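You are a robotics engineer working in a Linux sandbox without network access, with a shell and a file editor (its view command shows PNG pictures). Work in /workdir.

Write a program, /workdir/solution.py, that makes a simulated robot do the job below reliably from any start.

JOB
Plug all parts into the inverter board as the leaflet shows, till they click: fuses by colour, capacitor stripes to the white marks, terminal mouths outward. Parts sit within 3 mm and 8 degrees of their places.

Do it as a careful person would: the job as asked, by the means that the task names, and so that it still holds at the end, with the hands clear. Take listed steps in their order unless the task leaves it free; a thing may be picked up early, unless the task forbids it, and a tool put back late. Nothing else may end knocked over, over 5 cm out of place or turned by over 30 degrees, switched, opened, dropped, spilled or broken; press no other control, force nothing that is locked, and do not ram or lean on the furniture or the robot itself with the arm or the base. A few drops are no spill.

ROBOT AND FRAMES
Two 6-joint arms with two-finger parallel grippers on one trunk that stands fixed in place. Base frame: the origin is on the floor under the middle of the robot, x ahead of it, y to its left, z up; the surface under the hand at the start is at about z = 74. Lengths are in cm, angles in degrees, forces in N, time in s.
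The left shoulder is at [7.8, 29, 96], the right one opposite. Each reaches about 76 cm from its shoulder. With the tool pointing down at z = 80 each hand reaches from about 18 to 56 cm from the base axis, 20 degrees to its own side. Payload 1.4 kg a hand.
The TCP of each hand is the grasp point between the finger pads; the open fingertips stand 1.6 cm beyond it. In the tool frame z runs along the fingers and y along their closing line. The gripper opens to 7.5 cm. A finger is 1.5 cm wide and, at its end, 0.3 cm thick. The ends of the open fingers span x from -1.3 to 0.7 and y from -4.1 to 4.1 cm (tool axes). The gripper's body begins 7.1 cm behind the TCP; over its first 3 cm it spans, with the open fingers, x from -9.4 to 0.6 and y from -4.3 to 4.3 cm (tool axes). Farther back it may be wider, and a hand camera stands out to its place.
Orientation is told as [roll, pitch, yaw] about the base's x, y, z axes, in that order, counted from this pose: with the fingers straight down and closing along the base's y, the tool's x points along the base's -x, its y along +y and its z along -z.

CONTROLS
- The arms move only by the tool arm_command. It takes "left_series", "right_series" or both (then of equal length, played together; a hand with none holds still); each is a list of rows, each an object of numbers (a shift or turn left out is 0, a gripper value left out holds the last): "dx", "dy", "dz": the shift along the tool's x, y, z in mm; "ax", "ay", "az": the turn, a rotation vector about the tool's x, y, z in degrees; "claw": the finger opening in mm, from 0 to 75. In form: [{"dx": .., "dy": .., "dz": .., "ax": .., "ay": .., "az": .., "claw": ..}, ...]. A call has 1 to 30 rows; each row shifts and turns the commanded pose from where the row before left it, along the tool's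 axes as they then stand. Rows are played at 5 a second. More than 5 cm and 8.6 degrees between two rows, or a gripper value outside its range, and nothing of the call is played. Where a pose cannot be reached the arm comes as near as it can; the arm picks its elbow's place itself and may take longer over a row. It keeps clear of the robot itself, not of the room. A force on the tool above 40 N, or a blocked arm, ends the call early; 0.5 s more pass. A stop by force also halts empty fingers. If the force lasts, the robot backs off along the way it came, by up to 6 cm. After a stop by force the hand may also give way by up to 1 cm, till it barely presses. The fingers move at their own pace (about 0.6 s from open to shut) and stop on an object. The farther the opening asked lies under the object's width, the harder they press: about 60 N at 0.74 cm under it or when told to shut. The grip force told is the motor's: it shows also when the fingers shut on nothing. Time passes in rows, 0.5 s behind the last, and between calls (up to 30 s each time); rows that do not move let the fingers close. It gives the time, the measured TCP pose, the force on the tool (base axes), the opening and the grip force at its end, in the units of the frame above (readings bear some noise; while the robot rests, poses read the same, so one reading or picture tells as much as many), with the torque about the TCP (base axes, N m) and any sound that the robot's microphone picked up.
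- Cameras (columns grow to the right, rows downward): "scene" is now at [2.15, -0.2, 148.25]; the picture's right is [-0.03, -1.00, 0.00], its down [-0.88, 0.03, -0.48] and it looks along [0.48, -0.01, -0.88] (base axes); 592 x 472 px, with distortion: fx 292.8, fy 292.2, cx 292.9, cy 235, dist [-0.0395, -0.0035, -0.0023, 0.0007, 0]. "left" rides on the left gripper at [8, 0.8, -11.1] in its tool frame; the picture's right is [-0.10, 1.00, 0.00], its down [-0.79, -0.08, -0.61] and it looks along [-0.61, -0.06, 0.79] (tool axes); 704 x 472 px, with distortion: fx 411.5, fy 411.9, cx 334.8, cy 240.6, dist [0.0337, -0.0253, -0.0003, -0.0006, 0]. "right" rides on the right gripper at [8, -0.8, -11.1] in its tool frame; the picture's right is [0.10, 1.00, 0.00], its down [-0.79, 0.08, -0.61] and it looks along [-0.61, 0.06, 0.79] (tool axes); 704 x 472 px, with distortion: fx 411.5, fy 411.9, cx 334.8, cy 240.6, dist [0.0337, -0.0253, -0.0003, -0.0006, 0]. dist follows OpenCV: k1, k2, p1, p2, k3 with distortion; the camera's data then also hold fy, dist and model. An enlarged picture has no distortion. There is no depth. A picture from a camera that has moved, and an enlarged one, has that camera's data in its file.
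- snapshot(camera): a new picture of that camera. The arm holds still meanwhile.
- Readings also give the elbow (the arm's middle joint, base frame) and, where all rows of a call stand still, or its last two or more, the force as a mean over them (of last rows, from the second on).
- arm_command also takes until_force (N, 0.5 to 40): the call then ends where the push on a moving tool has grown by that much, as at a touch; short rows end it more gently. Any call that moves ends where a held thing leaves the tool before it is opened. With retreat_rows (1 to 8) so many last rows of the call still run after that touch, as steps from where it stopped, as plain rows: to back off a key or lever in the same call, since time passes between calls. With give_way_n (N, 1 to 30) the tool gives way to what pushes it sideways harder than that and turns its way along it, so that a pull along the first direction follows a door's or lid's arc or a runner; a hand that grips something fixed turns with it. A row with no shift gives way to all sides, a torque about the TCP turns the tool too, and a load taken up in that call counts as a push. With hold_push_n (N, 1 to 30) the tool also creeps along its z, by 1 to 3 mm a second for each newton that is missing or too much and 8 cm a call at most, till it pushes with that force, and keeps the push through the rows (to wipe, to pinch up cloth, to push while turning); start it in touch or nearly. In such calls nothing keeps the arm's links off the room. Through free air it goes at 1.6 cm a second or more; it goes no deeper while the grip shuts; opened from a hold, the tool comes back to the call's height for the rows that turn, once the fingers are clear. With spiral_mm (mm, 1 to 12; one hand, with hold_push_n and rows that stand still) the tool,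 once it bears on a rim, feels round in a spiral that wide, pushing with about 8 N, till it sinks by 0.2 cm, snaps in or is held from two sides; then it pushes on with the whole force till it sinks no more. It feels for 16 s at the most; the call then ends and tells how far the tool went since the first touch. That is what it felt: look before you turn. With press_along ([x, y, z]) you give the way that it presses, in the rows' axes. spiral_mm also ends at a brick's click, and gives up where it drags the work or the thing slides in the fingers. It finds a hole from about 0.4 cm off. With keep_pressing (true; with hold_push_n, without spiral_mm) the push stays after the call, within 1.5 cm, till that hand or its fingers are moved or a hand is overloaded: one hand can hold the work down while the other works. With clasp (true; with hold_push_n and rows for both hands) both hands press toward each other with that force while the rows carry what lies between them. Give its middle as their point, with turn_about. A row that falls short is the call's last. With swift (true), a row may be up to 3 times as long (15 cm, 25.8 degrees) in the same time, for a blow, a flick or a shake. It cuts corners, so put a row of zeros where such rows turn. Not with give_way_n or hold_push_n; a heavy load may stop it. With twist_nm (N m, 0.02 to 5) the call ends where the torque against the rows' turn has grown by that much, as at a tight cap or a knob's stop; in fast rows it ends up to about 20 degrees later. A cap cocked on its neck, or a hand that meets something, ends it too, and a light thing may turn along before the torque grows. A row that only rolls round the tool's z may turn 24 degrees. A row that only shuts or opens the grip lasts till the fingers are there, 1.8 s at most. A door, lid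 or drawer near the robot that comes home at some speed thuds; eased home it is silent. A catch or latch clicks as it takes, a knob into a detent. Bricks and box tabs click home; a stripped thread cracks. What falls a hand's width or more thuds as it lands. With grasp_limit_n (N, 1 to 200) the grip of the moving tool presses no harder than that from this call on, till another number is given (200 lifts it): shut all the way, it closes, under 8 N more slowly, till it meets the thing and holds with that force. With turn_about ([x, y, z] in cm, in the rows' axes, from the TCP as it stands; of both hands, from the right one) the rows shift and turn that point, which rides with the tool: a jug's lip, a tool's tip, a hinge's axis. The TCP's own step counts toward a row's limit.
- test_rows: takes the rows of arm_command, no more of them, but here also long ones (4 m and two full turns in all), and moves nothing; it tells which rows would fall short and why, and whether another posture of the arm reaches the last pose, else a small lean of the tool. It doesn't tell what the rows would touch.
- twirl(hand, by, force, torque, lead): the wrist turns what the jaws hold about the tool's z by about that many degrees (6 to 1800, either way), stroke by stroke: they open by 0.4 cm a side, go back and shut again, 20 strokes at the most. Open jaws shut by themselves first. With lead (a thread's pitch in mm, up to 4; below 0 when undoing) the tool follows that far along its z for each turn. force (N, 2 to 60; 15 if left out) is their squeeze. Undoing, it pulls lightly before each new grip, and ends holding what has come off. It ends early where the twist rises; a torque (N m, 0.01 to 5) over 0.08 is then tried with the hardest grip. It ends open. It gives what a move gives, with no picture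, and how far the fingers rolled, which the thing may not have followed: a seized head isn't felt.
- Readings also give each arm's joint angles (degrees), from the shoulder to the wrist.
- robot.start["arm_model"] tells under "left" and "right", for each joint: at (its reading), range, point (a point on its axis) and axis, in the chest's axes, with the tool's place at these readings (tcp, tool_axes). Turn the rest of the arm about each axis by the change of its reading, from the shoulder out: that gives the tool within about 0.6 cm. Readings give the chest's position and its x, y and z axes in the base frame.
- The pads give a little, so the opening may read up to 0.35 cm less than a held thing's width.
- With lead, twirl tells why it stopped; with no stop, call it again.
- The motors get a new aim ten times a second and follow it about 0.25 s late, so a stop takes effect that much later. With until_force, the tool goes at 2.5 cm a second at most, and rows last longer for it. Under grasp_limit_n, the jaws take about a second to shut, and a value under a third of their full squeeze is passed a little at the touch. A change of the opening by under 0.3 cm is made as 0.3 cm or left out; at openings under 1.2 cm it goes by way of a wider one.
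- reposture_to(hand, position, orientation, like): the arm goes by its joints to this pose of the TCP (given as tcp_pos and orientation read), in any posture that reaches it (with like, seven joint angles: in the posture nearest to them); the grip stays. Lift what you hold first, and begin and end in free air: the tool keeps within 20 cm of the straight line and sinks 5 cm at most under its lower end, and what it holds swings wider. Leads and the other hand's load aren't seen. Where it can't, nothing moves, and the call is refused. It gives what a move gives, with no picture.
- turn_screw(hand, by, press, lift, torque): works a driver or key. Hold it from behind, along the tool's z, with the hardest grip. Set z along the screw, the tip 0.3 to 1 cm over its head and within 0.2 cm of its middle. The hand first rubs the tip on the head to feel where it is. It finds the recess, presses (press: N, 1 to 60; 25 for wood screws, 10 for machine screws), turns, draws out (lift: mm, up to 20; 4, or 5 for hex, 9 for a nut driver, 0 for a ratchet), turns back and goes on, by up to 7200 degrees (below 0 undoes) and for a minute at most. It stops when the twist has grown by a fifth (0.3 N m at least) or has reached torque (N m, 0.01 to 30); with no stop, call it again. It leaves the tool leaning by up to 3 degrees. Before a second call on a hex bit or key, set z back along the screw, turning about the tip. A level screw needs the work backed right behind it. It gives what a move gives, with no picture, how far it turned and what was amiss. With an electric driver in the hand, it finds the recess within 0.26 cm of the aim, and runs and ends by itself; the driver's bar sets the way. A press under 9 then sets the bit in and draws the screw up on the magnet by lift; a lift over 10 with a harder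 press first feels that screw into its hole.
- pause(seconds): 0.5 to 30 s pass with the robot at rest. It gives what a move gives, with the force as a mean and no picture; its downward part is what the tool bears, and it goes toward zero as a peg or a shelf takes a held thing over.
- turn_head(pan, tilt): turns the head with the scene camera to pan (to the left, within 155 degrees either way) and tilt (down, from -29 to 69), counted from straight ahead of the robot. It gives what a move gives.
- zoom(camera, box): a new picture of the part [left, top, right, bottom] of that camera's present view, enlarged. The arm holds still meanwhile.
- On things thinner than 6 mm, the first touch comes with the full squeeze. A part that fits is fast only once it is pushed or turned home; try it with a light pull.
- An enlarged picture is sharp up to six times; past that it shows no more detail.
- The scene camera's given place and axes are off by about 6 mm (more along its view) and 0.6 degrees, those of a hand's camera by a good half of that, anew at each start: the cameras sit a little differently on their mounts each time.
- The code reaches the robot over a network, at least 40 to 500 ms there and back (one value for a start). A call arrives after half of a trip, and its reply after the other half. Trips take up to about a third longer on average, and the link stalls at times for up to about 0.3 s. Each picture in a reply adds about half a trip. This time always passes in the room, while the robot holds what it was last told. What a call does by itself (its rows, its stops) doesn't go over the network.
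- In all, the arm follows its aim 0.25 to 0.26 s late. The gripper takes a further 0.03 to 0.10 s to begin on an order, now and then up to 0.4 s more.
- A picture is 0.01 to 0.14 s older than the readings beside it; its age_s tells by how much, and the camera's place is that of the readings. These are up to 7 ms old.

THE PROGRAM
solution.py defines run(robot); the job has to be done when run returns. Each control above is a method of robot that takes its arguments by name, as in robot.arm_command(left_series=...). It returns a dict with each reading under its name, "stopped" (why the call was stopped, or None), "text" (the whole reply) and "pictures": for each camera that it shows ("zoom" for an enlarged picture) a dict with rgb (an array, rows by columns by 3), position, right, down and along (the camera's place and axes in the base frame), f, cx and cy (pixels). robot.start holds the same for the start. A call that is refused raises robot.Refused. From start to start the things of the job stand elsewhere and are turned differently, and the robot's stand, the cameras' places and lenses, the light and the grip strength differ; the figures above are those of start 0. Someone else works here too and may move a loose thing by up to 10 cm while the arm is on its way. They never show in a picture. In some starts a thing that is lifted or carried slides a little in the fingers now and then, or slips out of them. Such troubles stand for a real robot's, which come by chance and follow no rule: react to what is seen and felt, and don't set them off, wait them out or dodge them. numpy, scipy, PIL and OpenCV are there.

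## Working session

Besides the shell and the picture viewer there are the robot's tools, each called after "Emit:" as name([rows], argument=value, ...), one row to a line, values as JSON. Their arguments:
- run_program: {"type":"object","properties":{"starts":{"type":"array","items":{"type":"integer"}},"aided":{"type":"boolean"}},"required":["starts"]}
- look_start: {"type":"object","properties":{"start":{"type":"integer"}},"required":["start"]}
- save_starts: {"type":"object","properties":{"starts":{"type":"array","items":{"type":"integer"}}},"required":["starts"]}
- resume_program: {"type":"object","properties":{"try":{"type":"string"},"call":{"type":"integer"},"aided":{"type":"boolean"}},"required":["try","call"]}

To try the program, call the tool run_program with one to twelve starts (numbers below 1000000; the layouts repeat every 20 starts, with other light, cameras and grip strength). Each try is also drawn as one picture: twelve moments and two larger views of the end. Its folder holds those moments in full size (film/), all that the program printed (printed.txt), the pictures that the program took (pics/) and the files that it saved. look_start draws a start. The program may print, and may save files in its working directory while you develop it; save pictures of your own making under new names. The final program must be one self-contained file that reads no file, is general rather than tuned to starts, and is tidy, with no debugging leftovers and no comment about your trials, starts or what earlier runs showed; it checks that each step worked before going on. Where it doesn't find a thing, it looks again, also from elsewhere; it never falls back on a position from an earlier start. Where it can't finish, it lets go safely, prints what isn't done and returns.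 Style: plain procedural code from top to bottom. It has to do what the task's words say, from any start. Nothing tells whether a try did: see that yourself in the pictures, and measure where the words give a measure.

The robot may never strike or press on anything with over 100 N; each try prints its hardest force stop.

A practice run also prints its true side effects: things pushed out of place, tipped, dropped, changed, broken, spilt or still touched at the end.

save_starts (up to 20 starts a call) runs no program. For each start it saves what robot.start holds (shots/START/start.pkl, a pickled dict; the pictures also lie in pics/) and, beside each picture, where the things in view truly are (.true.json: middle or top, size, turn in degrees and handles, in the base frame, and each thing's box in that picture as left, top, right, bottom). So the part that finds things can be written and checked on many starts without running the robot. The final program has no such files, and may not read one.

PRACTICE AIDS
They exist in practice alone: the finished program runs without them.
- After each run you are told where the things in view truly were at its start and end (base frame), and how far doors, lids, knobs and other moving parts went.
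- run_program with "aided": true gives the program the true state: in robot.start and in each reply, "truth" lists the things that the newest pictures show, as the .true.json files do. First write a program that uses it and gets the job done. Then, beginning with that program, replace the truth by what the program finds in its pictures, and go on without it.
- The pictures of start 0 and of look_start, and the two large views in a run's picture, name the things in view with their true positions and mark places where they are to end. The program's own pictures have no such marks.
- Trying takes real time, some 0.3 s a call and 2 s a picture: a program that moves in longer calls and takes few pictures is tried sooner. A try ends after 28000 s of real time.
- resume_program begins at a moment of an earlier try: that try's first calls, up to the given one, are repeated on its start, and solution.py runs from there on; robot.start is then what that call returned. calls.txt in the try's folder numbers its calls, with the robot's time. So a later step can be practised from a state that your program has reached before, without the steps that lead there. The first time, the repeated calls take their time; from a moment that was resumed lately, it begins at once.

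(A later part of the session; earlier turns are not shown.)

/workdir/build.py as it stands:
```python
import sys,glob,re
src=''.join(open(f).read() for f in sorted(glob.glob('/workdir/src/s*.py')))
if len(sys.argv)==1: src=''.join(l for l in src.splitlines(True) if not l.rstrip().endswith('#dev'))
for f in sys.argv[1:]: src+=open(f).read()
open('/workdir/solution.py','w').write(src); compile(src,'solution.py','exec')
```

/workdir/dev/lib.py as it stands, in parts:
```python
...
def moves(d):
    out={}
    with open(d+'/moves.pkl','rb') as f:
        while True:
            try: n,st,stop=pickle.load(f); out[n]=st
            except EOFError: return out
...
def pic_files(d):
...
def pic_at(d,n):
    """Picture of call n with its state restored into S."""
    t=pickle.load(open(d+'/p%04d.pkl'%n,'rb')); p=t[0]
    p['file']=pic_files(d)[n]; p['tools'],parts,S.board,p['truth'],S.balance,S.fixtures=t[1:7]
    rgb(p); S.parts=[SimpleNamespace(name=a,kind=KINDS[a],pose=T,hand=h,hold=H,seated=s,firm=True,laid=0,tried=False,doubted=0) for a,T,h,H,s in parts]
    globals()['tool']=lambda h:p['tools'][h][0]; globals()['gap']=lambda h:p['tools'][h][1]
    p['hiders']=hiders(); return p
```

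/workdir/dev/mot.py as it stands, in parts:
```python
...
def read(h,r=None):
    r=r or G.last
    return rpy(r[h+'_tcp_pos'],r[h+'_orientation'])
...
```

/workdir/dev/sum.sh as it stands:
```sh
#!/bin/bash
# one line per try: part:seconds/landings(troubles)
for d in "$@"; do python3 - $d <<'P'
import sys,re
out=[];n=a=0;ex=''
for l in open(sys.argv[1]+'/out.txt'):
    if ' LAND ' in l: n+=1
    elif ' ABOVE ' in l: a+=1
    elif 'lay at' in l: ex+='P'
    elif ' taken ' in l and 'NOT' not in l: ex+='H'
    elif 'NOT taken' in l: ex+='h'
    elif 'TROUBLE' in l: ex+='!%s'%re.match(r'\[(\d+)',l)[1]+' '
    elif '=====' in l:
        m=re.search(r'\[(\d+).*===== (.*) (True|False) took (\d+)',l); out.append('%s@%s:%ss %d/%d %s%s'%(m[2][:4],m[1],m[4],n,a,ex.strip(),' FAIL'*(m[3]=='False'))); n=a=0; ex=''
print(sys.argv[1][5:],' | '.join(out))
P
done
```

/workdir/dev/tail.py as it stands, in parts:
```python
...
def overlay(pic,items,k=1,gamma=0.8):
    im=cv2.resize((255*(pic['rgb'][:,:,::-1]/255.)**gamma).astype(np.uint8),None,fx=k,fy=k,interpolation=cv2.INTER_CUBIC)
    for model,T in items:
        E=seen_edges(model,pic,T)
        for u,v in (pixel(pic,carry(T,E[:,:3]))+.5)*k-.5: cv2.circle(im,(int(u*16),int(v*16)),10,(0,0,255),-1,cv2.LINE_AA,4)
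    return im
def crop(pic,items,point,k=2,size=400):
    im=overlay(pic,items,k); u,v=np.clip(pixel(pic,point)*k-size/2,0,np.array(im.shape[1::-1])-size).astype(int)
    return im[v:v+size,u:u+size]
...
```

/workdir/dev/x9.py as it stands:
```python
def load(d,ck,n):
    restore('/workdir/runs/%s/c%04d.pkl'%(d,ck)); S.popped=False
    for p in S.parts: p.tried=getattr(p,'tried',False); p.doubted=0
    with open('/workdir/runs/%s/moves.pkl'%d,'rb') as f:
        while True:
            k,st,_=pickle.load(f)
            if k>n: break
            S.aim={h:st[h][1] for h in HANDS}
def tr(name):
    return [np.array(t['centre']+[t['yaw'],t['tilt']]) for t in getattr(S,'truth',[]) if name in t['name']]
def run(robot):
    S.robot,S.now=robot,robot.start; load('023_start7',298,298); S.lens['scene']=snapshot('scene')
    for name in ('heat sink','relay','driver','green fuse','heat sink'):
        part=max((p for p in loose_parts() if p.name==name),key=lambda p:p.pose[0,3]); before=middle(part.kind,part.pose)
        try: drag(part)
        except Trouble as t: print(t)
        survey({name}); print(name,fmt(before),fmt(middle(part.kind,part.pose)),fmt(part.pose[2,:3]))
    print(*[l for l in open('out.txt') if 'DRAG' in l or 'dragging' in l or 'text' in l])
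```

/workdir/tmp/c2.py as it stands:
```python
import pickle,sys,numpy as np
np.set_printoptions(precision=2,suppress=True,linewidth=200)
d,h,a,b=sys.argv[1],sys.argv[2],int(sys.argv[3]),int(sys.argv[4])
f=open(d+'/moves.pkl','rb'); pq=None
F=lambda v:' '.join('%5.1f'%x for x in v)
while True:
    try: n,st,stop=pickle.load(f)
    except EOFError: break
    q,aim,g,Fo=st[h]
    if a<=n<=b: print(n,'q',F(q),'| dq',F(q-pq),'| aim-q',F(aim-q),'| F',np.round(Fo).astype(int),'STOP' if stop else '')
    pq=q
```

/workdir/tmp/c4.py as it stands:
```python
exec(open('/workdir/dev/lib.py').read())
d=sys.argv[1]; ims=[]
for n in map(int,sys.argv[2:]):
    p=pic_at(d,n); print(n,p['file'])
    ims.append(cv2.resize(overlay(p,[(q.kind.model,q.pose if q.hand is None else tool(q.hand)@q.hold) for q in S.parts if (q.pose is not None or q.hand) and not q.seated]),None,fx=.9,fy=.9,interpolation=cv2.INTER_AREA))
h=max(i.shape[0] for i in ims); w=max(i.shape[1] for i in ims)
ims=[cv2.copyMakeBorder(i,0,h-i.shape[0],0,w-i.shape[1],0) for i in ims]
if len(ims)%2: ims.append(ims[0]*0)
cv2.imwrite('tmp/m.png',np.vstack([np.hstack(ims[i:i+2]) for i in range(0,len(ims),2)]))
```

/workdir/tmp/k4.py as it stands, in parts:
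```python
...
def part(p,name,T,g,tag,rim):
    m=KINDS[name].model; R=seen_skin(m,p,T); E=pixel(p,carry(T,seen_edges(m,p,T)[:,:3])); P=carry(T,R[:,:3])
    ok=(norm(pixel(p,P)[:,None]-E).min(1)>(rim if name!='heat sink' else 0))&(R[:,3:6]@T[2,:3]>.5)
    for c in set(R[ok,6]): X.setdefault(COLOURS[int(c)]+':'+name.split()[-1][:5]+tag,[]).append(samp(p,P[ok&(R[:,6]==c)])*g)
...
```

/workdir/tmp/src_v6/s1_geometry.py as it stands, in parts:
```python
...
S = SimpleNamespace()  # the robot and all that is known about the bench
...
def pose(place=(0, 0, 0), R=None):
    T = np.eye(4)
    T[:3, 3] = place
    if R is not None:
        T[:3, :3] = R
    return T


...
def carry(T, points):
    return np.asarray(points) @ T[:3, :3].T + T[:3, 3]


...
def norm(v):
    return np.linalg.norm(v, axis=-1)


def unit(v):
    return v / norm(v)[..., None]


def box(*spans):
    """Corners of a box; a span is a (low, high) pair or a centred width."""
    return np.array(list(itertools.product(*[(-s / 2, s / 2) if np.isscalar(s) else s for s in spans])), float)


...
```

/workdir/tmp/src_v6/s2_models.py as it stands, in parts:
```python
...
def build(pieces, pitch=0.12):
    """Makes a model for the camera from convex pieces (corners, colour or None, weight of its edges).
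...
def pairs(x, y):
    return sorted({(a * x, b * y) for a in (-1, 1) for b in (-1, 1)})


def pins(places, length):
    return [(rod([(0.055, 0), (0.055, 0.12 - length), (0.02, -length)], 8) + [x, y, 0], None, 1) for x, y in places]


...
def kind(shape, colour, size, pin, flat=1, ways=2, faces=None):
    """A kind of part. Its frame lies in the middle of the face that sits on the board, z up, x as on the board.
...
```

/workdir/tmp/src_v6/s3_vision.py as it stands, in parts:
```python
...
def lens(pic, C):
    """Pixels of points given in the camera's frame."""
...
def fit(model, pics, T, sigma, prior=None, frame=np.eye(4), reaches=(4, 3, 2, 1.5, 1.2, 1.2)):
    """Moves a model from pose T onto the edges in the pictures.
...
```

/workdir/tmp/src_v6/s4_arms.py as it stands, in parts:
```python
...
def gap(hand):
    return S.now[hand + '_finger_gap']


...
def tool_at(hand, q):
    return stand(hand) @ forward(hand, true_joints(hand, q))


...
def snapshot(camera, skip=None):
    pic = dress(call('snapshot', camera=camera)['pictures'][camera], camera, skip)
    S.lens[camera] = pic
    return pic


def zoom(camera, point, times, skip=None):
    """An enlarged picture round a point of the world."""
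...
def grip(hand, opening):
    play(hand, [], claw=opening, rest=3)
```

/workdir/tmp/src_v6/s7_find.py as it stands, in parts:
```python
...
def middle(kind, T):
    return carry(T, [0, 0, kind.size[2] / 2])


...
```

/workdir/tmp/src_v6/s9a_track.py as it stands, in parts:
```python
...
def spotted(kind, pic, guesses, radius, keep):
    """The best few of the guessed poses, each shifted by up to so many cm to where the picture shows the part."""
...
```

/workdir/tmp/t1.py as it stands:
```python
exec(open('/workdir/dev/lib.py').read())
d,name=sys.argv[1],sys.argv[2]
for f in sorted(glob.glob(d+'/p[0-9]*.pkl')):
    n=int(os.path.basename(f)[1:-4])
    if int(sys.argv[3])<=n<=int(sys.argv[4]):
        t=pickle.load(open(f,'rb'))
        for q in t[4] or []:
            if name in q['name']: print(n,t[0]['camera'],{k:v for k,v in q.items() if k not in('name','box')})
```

```bash
cd /workdir && export OMP_NUM_THREADS=1; rm -f tmp/m.png; dev/sum.sh runs/034_* | tr '|' '\n' | grep "!\|034\|[4-9]/" | tr '\n' '|'; echo; awk '/=====/{n++} n==5' runs/034_start27/out.txt | grep -v "held \|every row\|found [^h]" | cut -c1-170 | head -32;  python3 tmp/t1.py runs/034_start27 "heat sink" 230 330 | sed "s/'size.*'yaw/yaw/; s/'foot.*//" | awk '{k=$4 $5 $6; if(k!=p) print; p=k}'; python3 tmp/c4.py runs/034_start27 $(grep "examine heat" runs/034_start27/out.txt | sed 's/\[\([0-9]*\).*/\1/')
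```

```text
034_start26 chok@108:122s 1/2 H | capa@423:416s 11/12 H!354 P!365 PH |034_start27 chok@104:100s 1/1 H | heat@323:160s 0/0 !240 !265 !280 !301 !322 FAIL | driv@426:152s 5/5 H |034_start30 chok@145:248s 2/2 !73 P!87 H | rela@485:210s 4/5 H!435 !460 |034_start33 chok@152:118s 2/2 PH | tran@203:83s 1/1 !156 H | gree@595:96s 4/4  |034_start34 chok@103:96s 1/1 H | driv@452:143s 3/4 !376 H |034_start80 chok@101:95s 1/1 H |
[228 439s] ===== capacitor True took 71 real 686
[231 446s] FETCH heat sink right cost 31.08 at [76 -26 75] lean 54.63 w 5.49
[233 453s]   examine heat sink 0.62 [-.11 -.07 -.76 -.17 -.80 .92]
[235 460s]   half way [0.26 -.23 -.03 .27 -.14 .23] F=[-13   0   2] open 7.46
[236 464s]   close_in [2.42 .86 .68 -1.15 2.81 1.02] F=[ 5 -1 -1]
[237 466s]   close_in [0.07 -.13 .26 .17 -.34 -.09] F=[ 5  0 -2]
[238 468s]   gripped 0.00 of 5.49
[240 473s] TROUBLE the grip on the heat sink missed
[254 480s]   found heat sink 0.99 [76 -26 75] up [-.00 1.00 -.00] yaw 136
[254 480s]   survey done; missing set()
[254 480s] FETCH heat sink right cost 36.12 at [76 -26 75] lean 54.63 w 5.49
[256 496s]   examine heat sink 0.64 [-.30 -.06 -.72 -.54 1.79 1.47]
[256 496s] FETCH heat sink right cost 35.96 at [76 -27 75] lean 54.63 w 5.31
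[258 502s]   examine heat sink 0.70 [0.28 .06 .31 .49 -1.62 -1.88]
[260 510s]   half way [-.20 .24 .00 -.42 -.57 .15] F=[-12  -1   2] open 7.49
[261 513s]   close_in [2.22 -.78 .56 .80 2.49 -1.13] F=[2 1 0]
[262 515s]   close_in [0.31 .07 .14 -.45 -.43 .02] F=[ 2  0 -2]
[263 517s]   gripped 0.00 of 5.31
[265 522s] TROUBLE the grip on the heat sink missed
[280 530s]   found heat sink 0.99 [77 -27 75] up [0.00 1.00 -.00] yaw 136
[280 530s]   survey done; missing set()
[280 530s] TROUBLE no heat sink is within reach
[301 543s]   found heat sink 0.98 [77 -27 75] up [0.00 1.00 -.00] yaw 136
[301 543s]   survey done; missing set()
[301 543s] TROUBLE no heat sink is within reach
[322 577s]   found heat sink 0.98 [77 -27 75] up [0.00 1.00 -.00] yaw 136
[322 577s]   survey done; missing set()
[322 577s] TROUBLE no heat sink is within reach
231 scene {'centre': [76.1, -26.1, 75.2], yaw': 137.0, 'tilt': 90, 
243 scene {'centre': [76.3, -26.1, 75.2], yaw': 136.0, 'tilt': 90, 
269 scene {'centre': [77.2, -26.7, 75.2], yaw': 136.0, 'tilt': 90, 
233 runs/034_start27/pics/269_right.png
256 runs/034_start27/pics/293_right.png
258 runs/034_start27/pics/295_right.png
```

View /workdir/tmp/m.png

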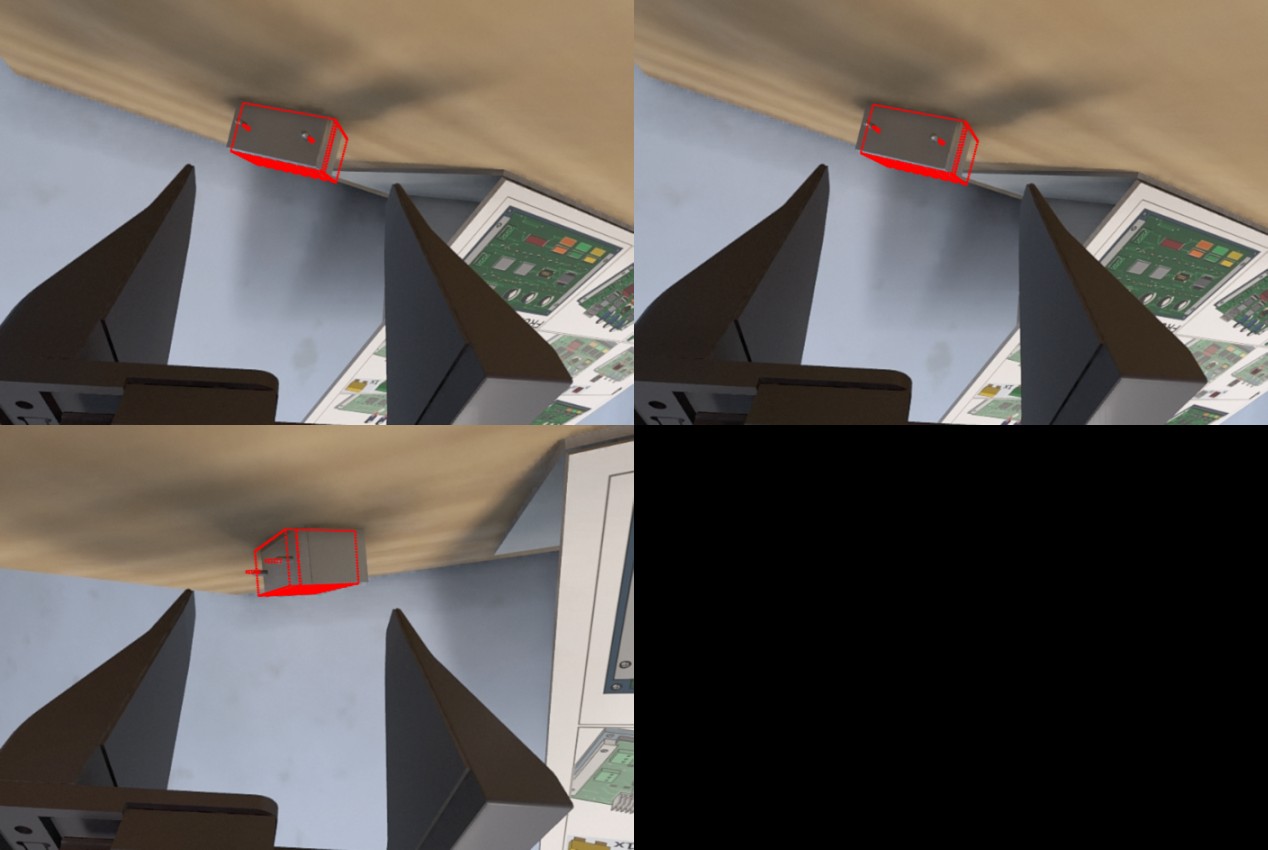

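```bash
cd /workdir && export OMP_NUM_THREADS=1; rm -f tmp/m.png; grep -n "def heat_sink_shape" -A8 src/s2_models.py; grep -n "^FINGER" -A4 src/*.py | cut -c1-190; awk '/=====/{n++} n==5' runs/031_start7/out.txt | grep -v "held \|every row\|found [^h]" | cut -c1-150 | head -18; cat > tmp/t14.py <<'E'
exec(open('/workdir/dev/lib.py').read())
ims=[]
plain=build([(box(4.6,2.4,(0,3.4)),'grey',1)]+pins(pairs(1.6,0),0.8))
for d,n,m in (('034_start27',233,237),('034_start27',258,262),('031_start7',249,253),('031_start7',int(sys.argv[1]),int(sys.argv[2]))):
    d='runs/'+d
    if n not in pic_files(d): print('no',n); continue
    p=pic_at(d,n); part=[q for q in S.parts if q.name=='heat sink'][0]; k=part.kind; K=part.pose; eye=p['pose'][:3,3]
    best=None
    for dd in (-1.5,-.7,0,.7,1.5):
        T=spotted(k,p,[pose(dd*unit(middle(k,K)-eye))@K],1,1)[0]
        T,_,q=fit(plain,[p],T,[1,1,1,3,3,5],None,inv(T)@pose(middle(k,T)),reaches=(6,4,3,2,1.5,1.2))
        if best is None or q>best[0]: best=q,T
    q,T=best; ims.append(crop(p,[(plain,T)],middle(k,T),k=2,size=330))
    c=pickle.load(open(max(f for f in glob.glob(d+'/c0*.pkl') if int(f[-8:-4])<=n),'rb')); S.correction=c['correction']; S.mount=c['mount']
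    M=moves(d); qq=M[m]['right'][0]; A=tool_at('right',qq)
    print(d,n,'q %.2f'%q,'known',middle(k,K),'fit',middle(k,T),'depth diff %.2f'%(norm(middle(k,T)-eye)-norm(middle(k,K)-eye)),'elbow %.0f corr'%qq[2],c['correction']['right'][:6])
    print('    tips rel. to fit centre',*[carry(A,[-0.3,s*2.5,1.6])-middle(k,T) for s in (1,-1)])
cv2.imwrite('tmp/m.png',np.hstack(ims))
E
python3 tmp/t14.py 0 0
```

```text
114:def heat_sink_shape():
115-    fins = [(box(0.18, 2.36, (0.48, 3.38)) + [0.5525 * k, 0, 0], 'grey', 1 if abs(k) == 4 else 0.5)
116-            for k in range(-4, 5)]
117-    return [(box(4.6, 2.36, (0, 0.48)), 'grey', 1)] + fins + pins(pairs(1.6, 0), 0.8)
118-
119-
120-def transformer_shape():
121-    winding = np.vstack([box(x, y, (0.63, 2.34)) for x, y in ((2.24, 2.29), (2.06, 2.71), (1.64, 2.89))])
122-    return ([(box(3.6, 1.57, (0.04, 2.94)), 'dark', 1), (winding, 'yellow', 1),
src/s2_models.py:205:FINGER = [(1.5, (-0.73, 0.54), (-0.01, 0.26)), (-1.33, (-2.6, 0.68), (-0.01, 0.63)),
src/s2_models.py-206-          (-4.0, (-4.2, 0.73), (0.12, 1.72)), (-7.1, (-8.0, 0.7), (0.33, 2.9))]
src/s2_models.py-207-
src/s2_models.py-208-
src/s2_models.py-209-def finger_pieces(gap):
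--
src/s5_room.py:33:FINGER_BALLS = finger_balls()
src/s5_room.py-34-BODY_BALLS = np.array([(x, y, -8.7, 1.9) for x in (-8, -5.4, -2.8, -0.3) for y in (-4, -1.4, 1.4, 4)]
src/s5_room.py-35-                      + [(-4.4, 0, -12.5, 3.8), (-4.4, 0, -16.6, 4.4), (1.5, 0, -12.6, 1.6), (4.5, 0, -12.6, 1.6),
src/s5_room.py-36-                         (8.6, 0, -12, 2.3)])
src/s5_room.py-37-HAND_BALLS = np.vstack([FINGER_BALLS, FINGER_BALLS * [1, -1, 1, 1], BODY_BALLS])
[246 583s] ===== capacitor True took 173 real 739
[248 589s] FETCH heat sink right cost 31.61 at [76 -25 75] lean 54.63 w 5.49
[250 597s]   examine heat sink 0.55 [0.28 -.08 -1.77 1.96 -1.41 1.43]
[252 605s]   half way [-.38 -.22 -.14 .49 -.36 -.08] F=[-10   0   2] open 7.48
[253 608s]   close_in [-.14 .08 -.16 .02 -.42 -.02] F=[-14   1   2]
[254 610s]   gripped 0.00 of 5.49
[256 614s] TROUBLE the grip on the heat sink missed
[269 621s]   found heat sink 0.99 [76 -25 75] up [-.00 1.00 .00] yaw 137
[269 621s]   survey done; missing set()
[269 621s] FETCH heat sink right cost 31.63 at [76 -25 75] lean 54.63 w 5.49
[271 643s]   examine heat sink 0.58 [0.16 .04 -.92 1.77 1.87 .52]
[271 643s] FETCH heat sink right cost 32.70 at [76 -25 75] lean 54.63 w 5.31
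[273 650s]   examine heat sink 0.64 [-.01 .05 .10 -1.37 -1.70 -1.02]
[274 657s]   half way [0.23 -.05 -.20 .11 .74 .07] F=[-12  -2   4] open 7.48
[275 660s]   close_in [-1.59 .81 -.31 -1.28 -1.82 .49] F=[-2  0  2]
[276 662s]   close_in [-.14 .22 -.10 -.36 -.48 .10] F=[0 0 1]
[277 664s]   gripped 4.22 of 5.31
[279 666s]      moved 0.48 [0.06 -.43 .01 .02 -.03 15]
runs/034_start27 233 q 0.45 known [ 75.92 -26.45  75.18] fit [ 76.25 -26.62  75.  ] depth diff 0.25 elbow 19 corr [ 0.04 -0.35 -0.24 -3.81  0.67 -1.25]
    tips rel. to fit centre [-1.95  1.64 -0.11] [ 0.23 -2.78  0.71]
runs/034_start27 258 q 0.44 known [ 76.3  -26.88  75.05] fit [ 76.59 -26.57  75.06] depth diff 0.19 elbow 25 corr [ 0.04 -0.35 -0.24 -3.81  0.67 -1.25]
    tips rel. to fit centre [-0.3   2.46  0.47] [-2.23 -2.08 -0.31]
no 249
no 0
```

```bash
cd /workdir && export OMP_NUM_THREADS=1; sed -i "s/('031_start7',249,253),('031_start7',int(sys.argv\[1\]),int(sys.argv\[2\]))/('031_start7',250,253),('031_start7',273,276)/" tmp/t14.py; python3 tmp/t14.py | tail -4; python3 tmp/c2.py runs/034_start27 right 234 238
```

```text
runs/031_start7 250 q 0.37 known [ 75.85 -24.94  75.17] fit [ 76.02 -25.08  74.8 ] depth diff 0.16 elbow 39 corr [ 0.3  -0.31 -0.38 -3.74  0.7  -0.5 ]
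    tips rel. to fit centre [-3.69  0.99  0.36] [-1.49 -3.43  1.17]
runs/031_start7 273 q 0.40 known [ 75.88 -25.09  74.98] fit [ 76.36 -25.14  74.99] depth diff 0.46 elbow 35 corr [ 0.3  -0.31 -0.38 -3.74  0.7  -0.5 ]
    tips rel. to fit centre [-0.54  2.53  1.14] [-2.38 -2.01  0.17]
234 q  -1.5  72.9  49.6   8.0  72.5 -22.2 | dq  -0.6   3.4  -6.3   2.4   0.1   1.2 | aim-q  -0.3   1.8  -1.5   0.9  -0.1   0.5 | F [-13   1   2] 
235 q  -1.0  78.5  40.9  11.5  72.8 -21.9 | dq   0.5   5.6  -8.7   3.5   0.3   0.3 | aim-q   0.5   2.0  -2.4   1.8   0.8   0.4 | F [-13   0   2] 
236 q  -0.2  91.2  19.6  23.2  73.2 -21.6 | dq   0.7  12.7 -21.3  11.7   0.4   0.3 | aim-q   0.4  -1.4   1.3  -1.5   0.7   0.4 | F [ 5 -1 -1] 
237 q  -0.3  90.3  18.7  21.5  73.1 -21.9 | dq  -0.1  -1.0  -1.0  -1.6  -0.1  -0.3 | aim-q   0.1  -3.8   5.1  -2.4   0.0  -0.6 | F [ 5  0 -2] 
238 q  -0.4  90.3  18.9  21.7  73.0 -22.0 | dq  -0.0   0.0   0.2   0.1  -0.1  -0.1 | aim-q   0.1  -3.8   4.9  -2.6   0.1  -0.5 | F [ 4  0 -1] 
```

View /workdir/tmp/m.png

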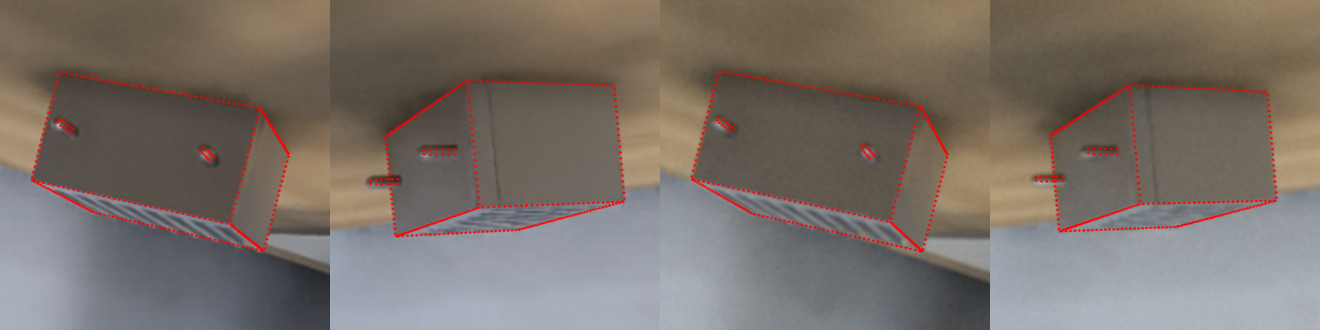

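```bash
cd /workdir && export OMP_NUM_THREADS=1; sed -n '1,8p' dev/x9.py > dev/x10.py; cat >> dev/x10.py <<'E'
def tr(name):
    return [np.array(t['centre']+[t['yaw'],t['tilt']]) for t in getattr(S,'truth',[]) if name in t['name']]
def run(robot):
    S.robot,S.now=robot,robot.start; load('034_start27',231,237); S.random=np.random.default_rng(0)
    S.lens['scene']=snapshot('scene'); part=[p for p in S.parts if p.name=='heat sink'][0]; ims=[]
    for g in (7.5,5.5,4):
        if g<7: grip('right',g)
        p=snapshot('right'); ims.append(overlay(p,[(part.kind.model,part.pose)])); print(gap('right'),tr('sink'))
    z=zoom('scene',middle(part.kind,part.pose),5); ims.append(cv2.resize(overlay(z,[(part.kind.model,part.pose)]),(704,472)))
    cv2.imwrite('m.png',cv2.resize(np.vstack([np.hstack(ims[:2]),np.hstack(ims[2:])]),None,fx=.8,fy=.8))
E
sed -n 236,238p runs/034_start27/calls.txt; python3 build.py dev/tail.py dev/x10.py
```

```text
236 463.9 s arm_command
237 465.9 s arm_command
238 467.5 s arm_command
```

Emit:
resume_program(try="034_start27", call=237, aided=true)

```text
start 27: the program ran to its end; ended at 470 s after 7 calls; force stops 0; side effects: none; picture: runs/035_start27/film.png
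truly, at the start (base frame, cm): smoothing capacitor middle [53.9, 29.7, 75.2], turned -98.0 degrees; smoothing capacitor middle [32.0, 6.5, 75.2], turned 97.0 degrees; smoothing capacitor middle [50.8, 15.6, 77.0], turned -90.0 degrees; heat sink middle [76.1, -26.1, 75.2], turned 137.0 degrees; drive transformer middle [35.6, -4.7, 75.5], turned 130.0 degrees; ring choke middle [54.9, 36.8, 74.8], turned 54.0 degrees; changeover relay middle [62.5, 4.1, 75.0], turned -37.0 degrees; changeover relay middle [39.3, -30.6, 76.6], turned -100.0 degrees; blade fuse middle [28.1, 24.4, 74.4], turned -166.0 degrees; blade fuse middle [30.0, 16.9, 74.4], turned -9.0 degrees; blade fuse middle [36.4, 15.6, 75.9], turned -90.0 degrees; driver module middle [57.6, -14.3, 74.9], turned 81.0 degrees; terminal plug middle [46.4, -31.9, 75.9], turned -100.0 degrees; terminal plug middle [32.2, -29.3, 75.9], turned -100.0 degrees; parts holder middle [43.5, -27.9, 74.7], turned -100.0 degrees; parts holder middle [47.2, 19.0, 74.7], turned -90.0 degrees
truly, at the end (base frame, cm): smoothing capacitor middle [52.7, 5.5, 77.9], turned -90.0 degrees; smoothing capacitor middle [52.7, 0.7, 77.9], turned -90.0 degrees; smoothing capacitor middle [52.7, -4.2, 77.9], turned -90.0 degrees; heat sink middle [76.1, -26.1, 75.2], turned 137.0 degrees; drive transformer middle [47.3, 5.0, 77.4], turned -90.0 degrees; ring choke middle [47.3, -0.9, 77.6], turned -90.0 degrees; changeover relay middle [62.5, 4.1, 75.0], turned -37.0 degrees; changeover relay middle [39.3, -30.6, 76.6], turned -100.0 degrees; blade fuse middle [28.1, 24.4, 74.4], turned -166.0 degrees; blade fuse middle [30.0, 16.9, 74.4], turned -9.0 degrees; blade fuse middle [36.4, 15.6, 75.9], turned -90.0 degrees; driver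 module middle [57.6, -14.3, 74.9], turned 81.0 degrees; terminal plug middle [46.4, -31.9, 75.9], turned -100.0 degrees; terminal plug middle [32.2, -29.3, 75.9], turned -100.0 degrees; parts holder middle [43.5, -27.9, 74.7], turned -100.0 degrees; multimeter middle [33.5, 51.5, 75.1], turned -90.0 degrees
7.46 [array([ 76.1, -26.1,  75.2, 137. ,  90. ])]
5.46 [array([ 76.1, -26.1,  75.2, 137. ,  90. ])]
3.95 [array([ 76.1, -26.1,  75.2, 137. ,  90. ])]
```

```bash
cd /workdir && ls runs/035_start27 | head -20
```

```text
calls.txt
film
film.png
m.png
moves.pkl
p0001.pkl
p0002.pkl
p0004.pkl
p0006.pkl
p0007.pkl
pics
printed.txt
solution.py
```

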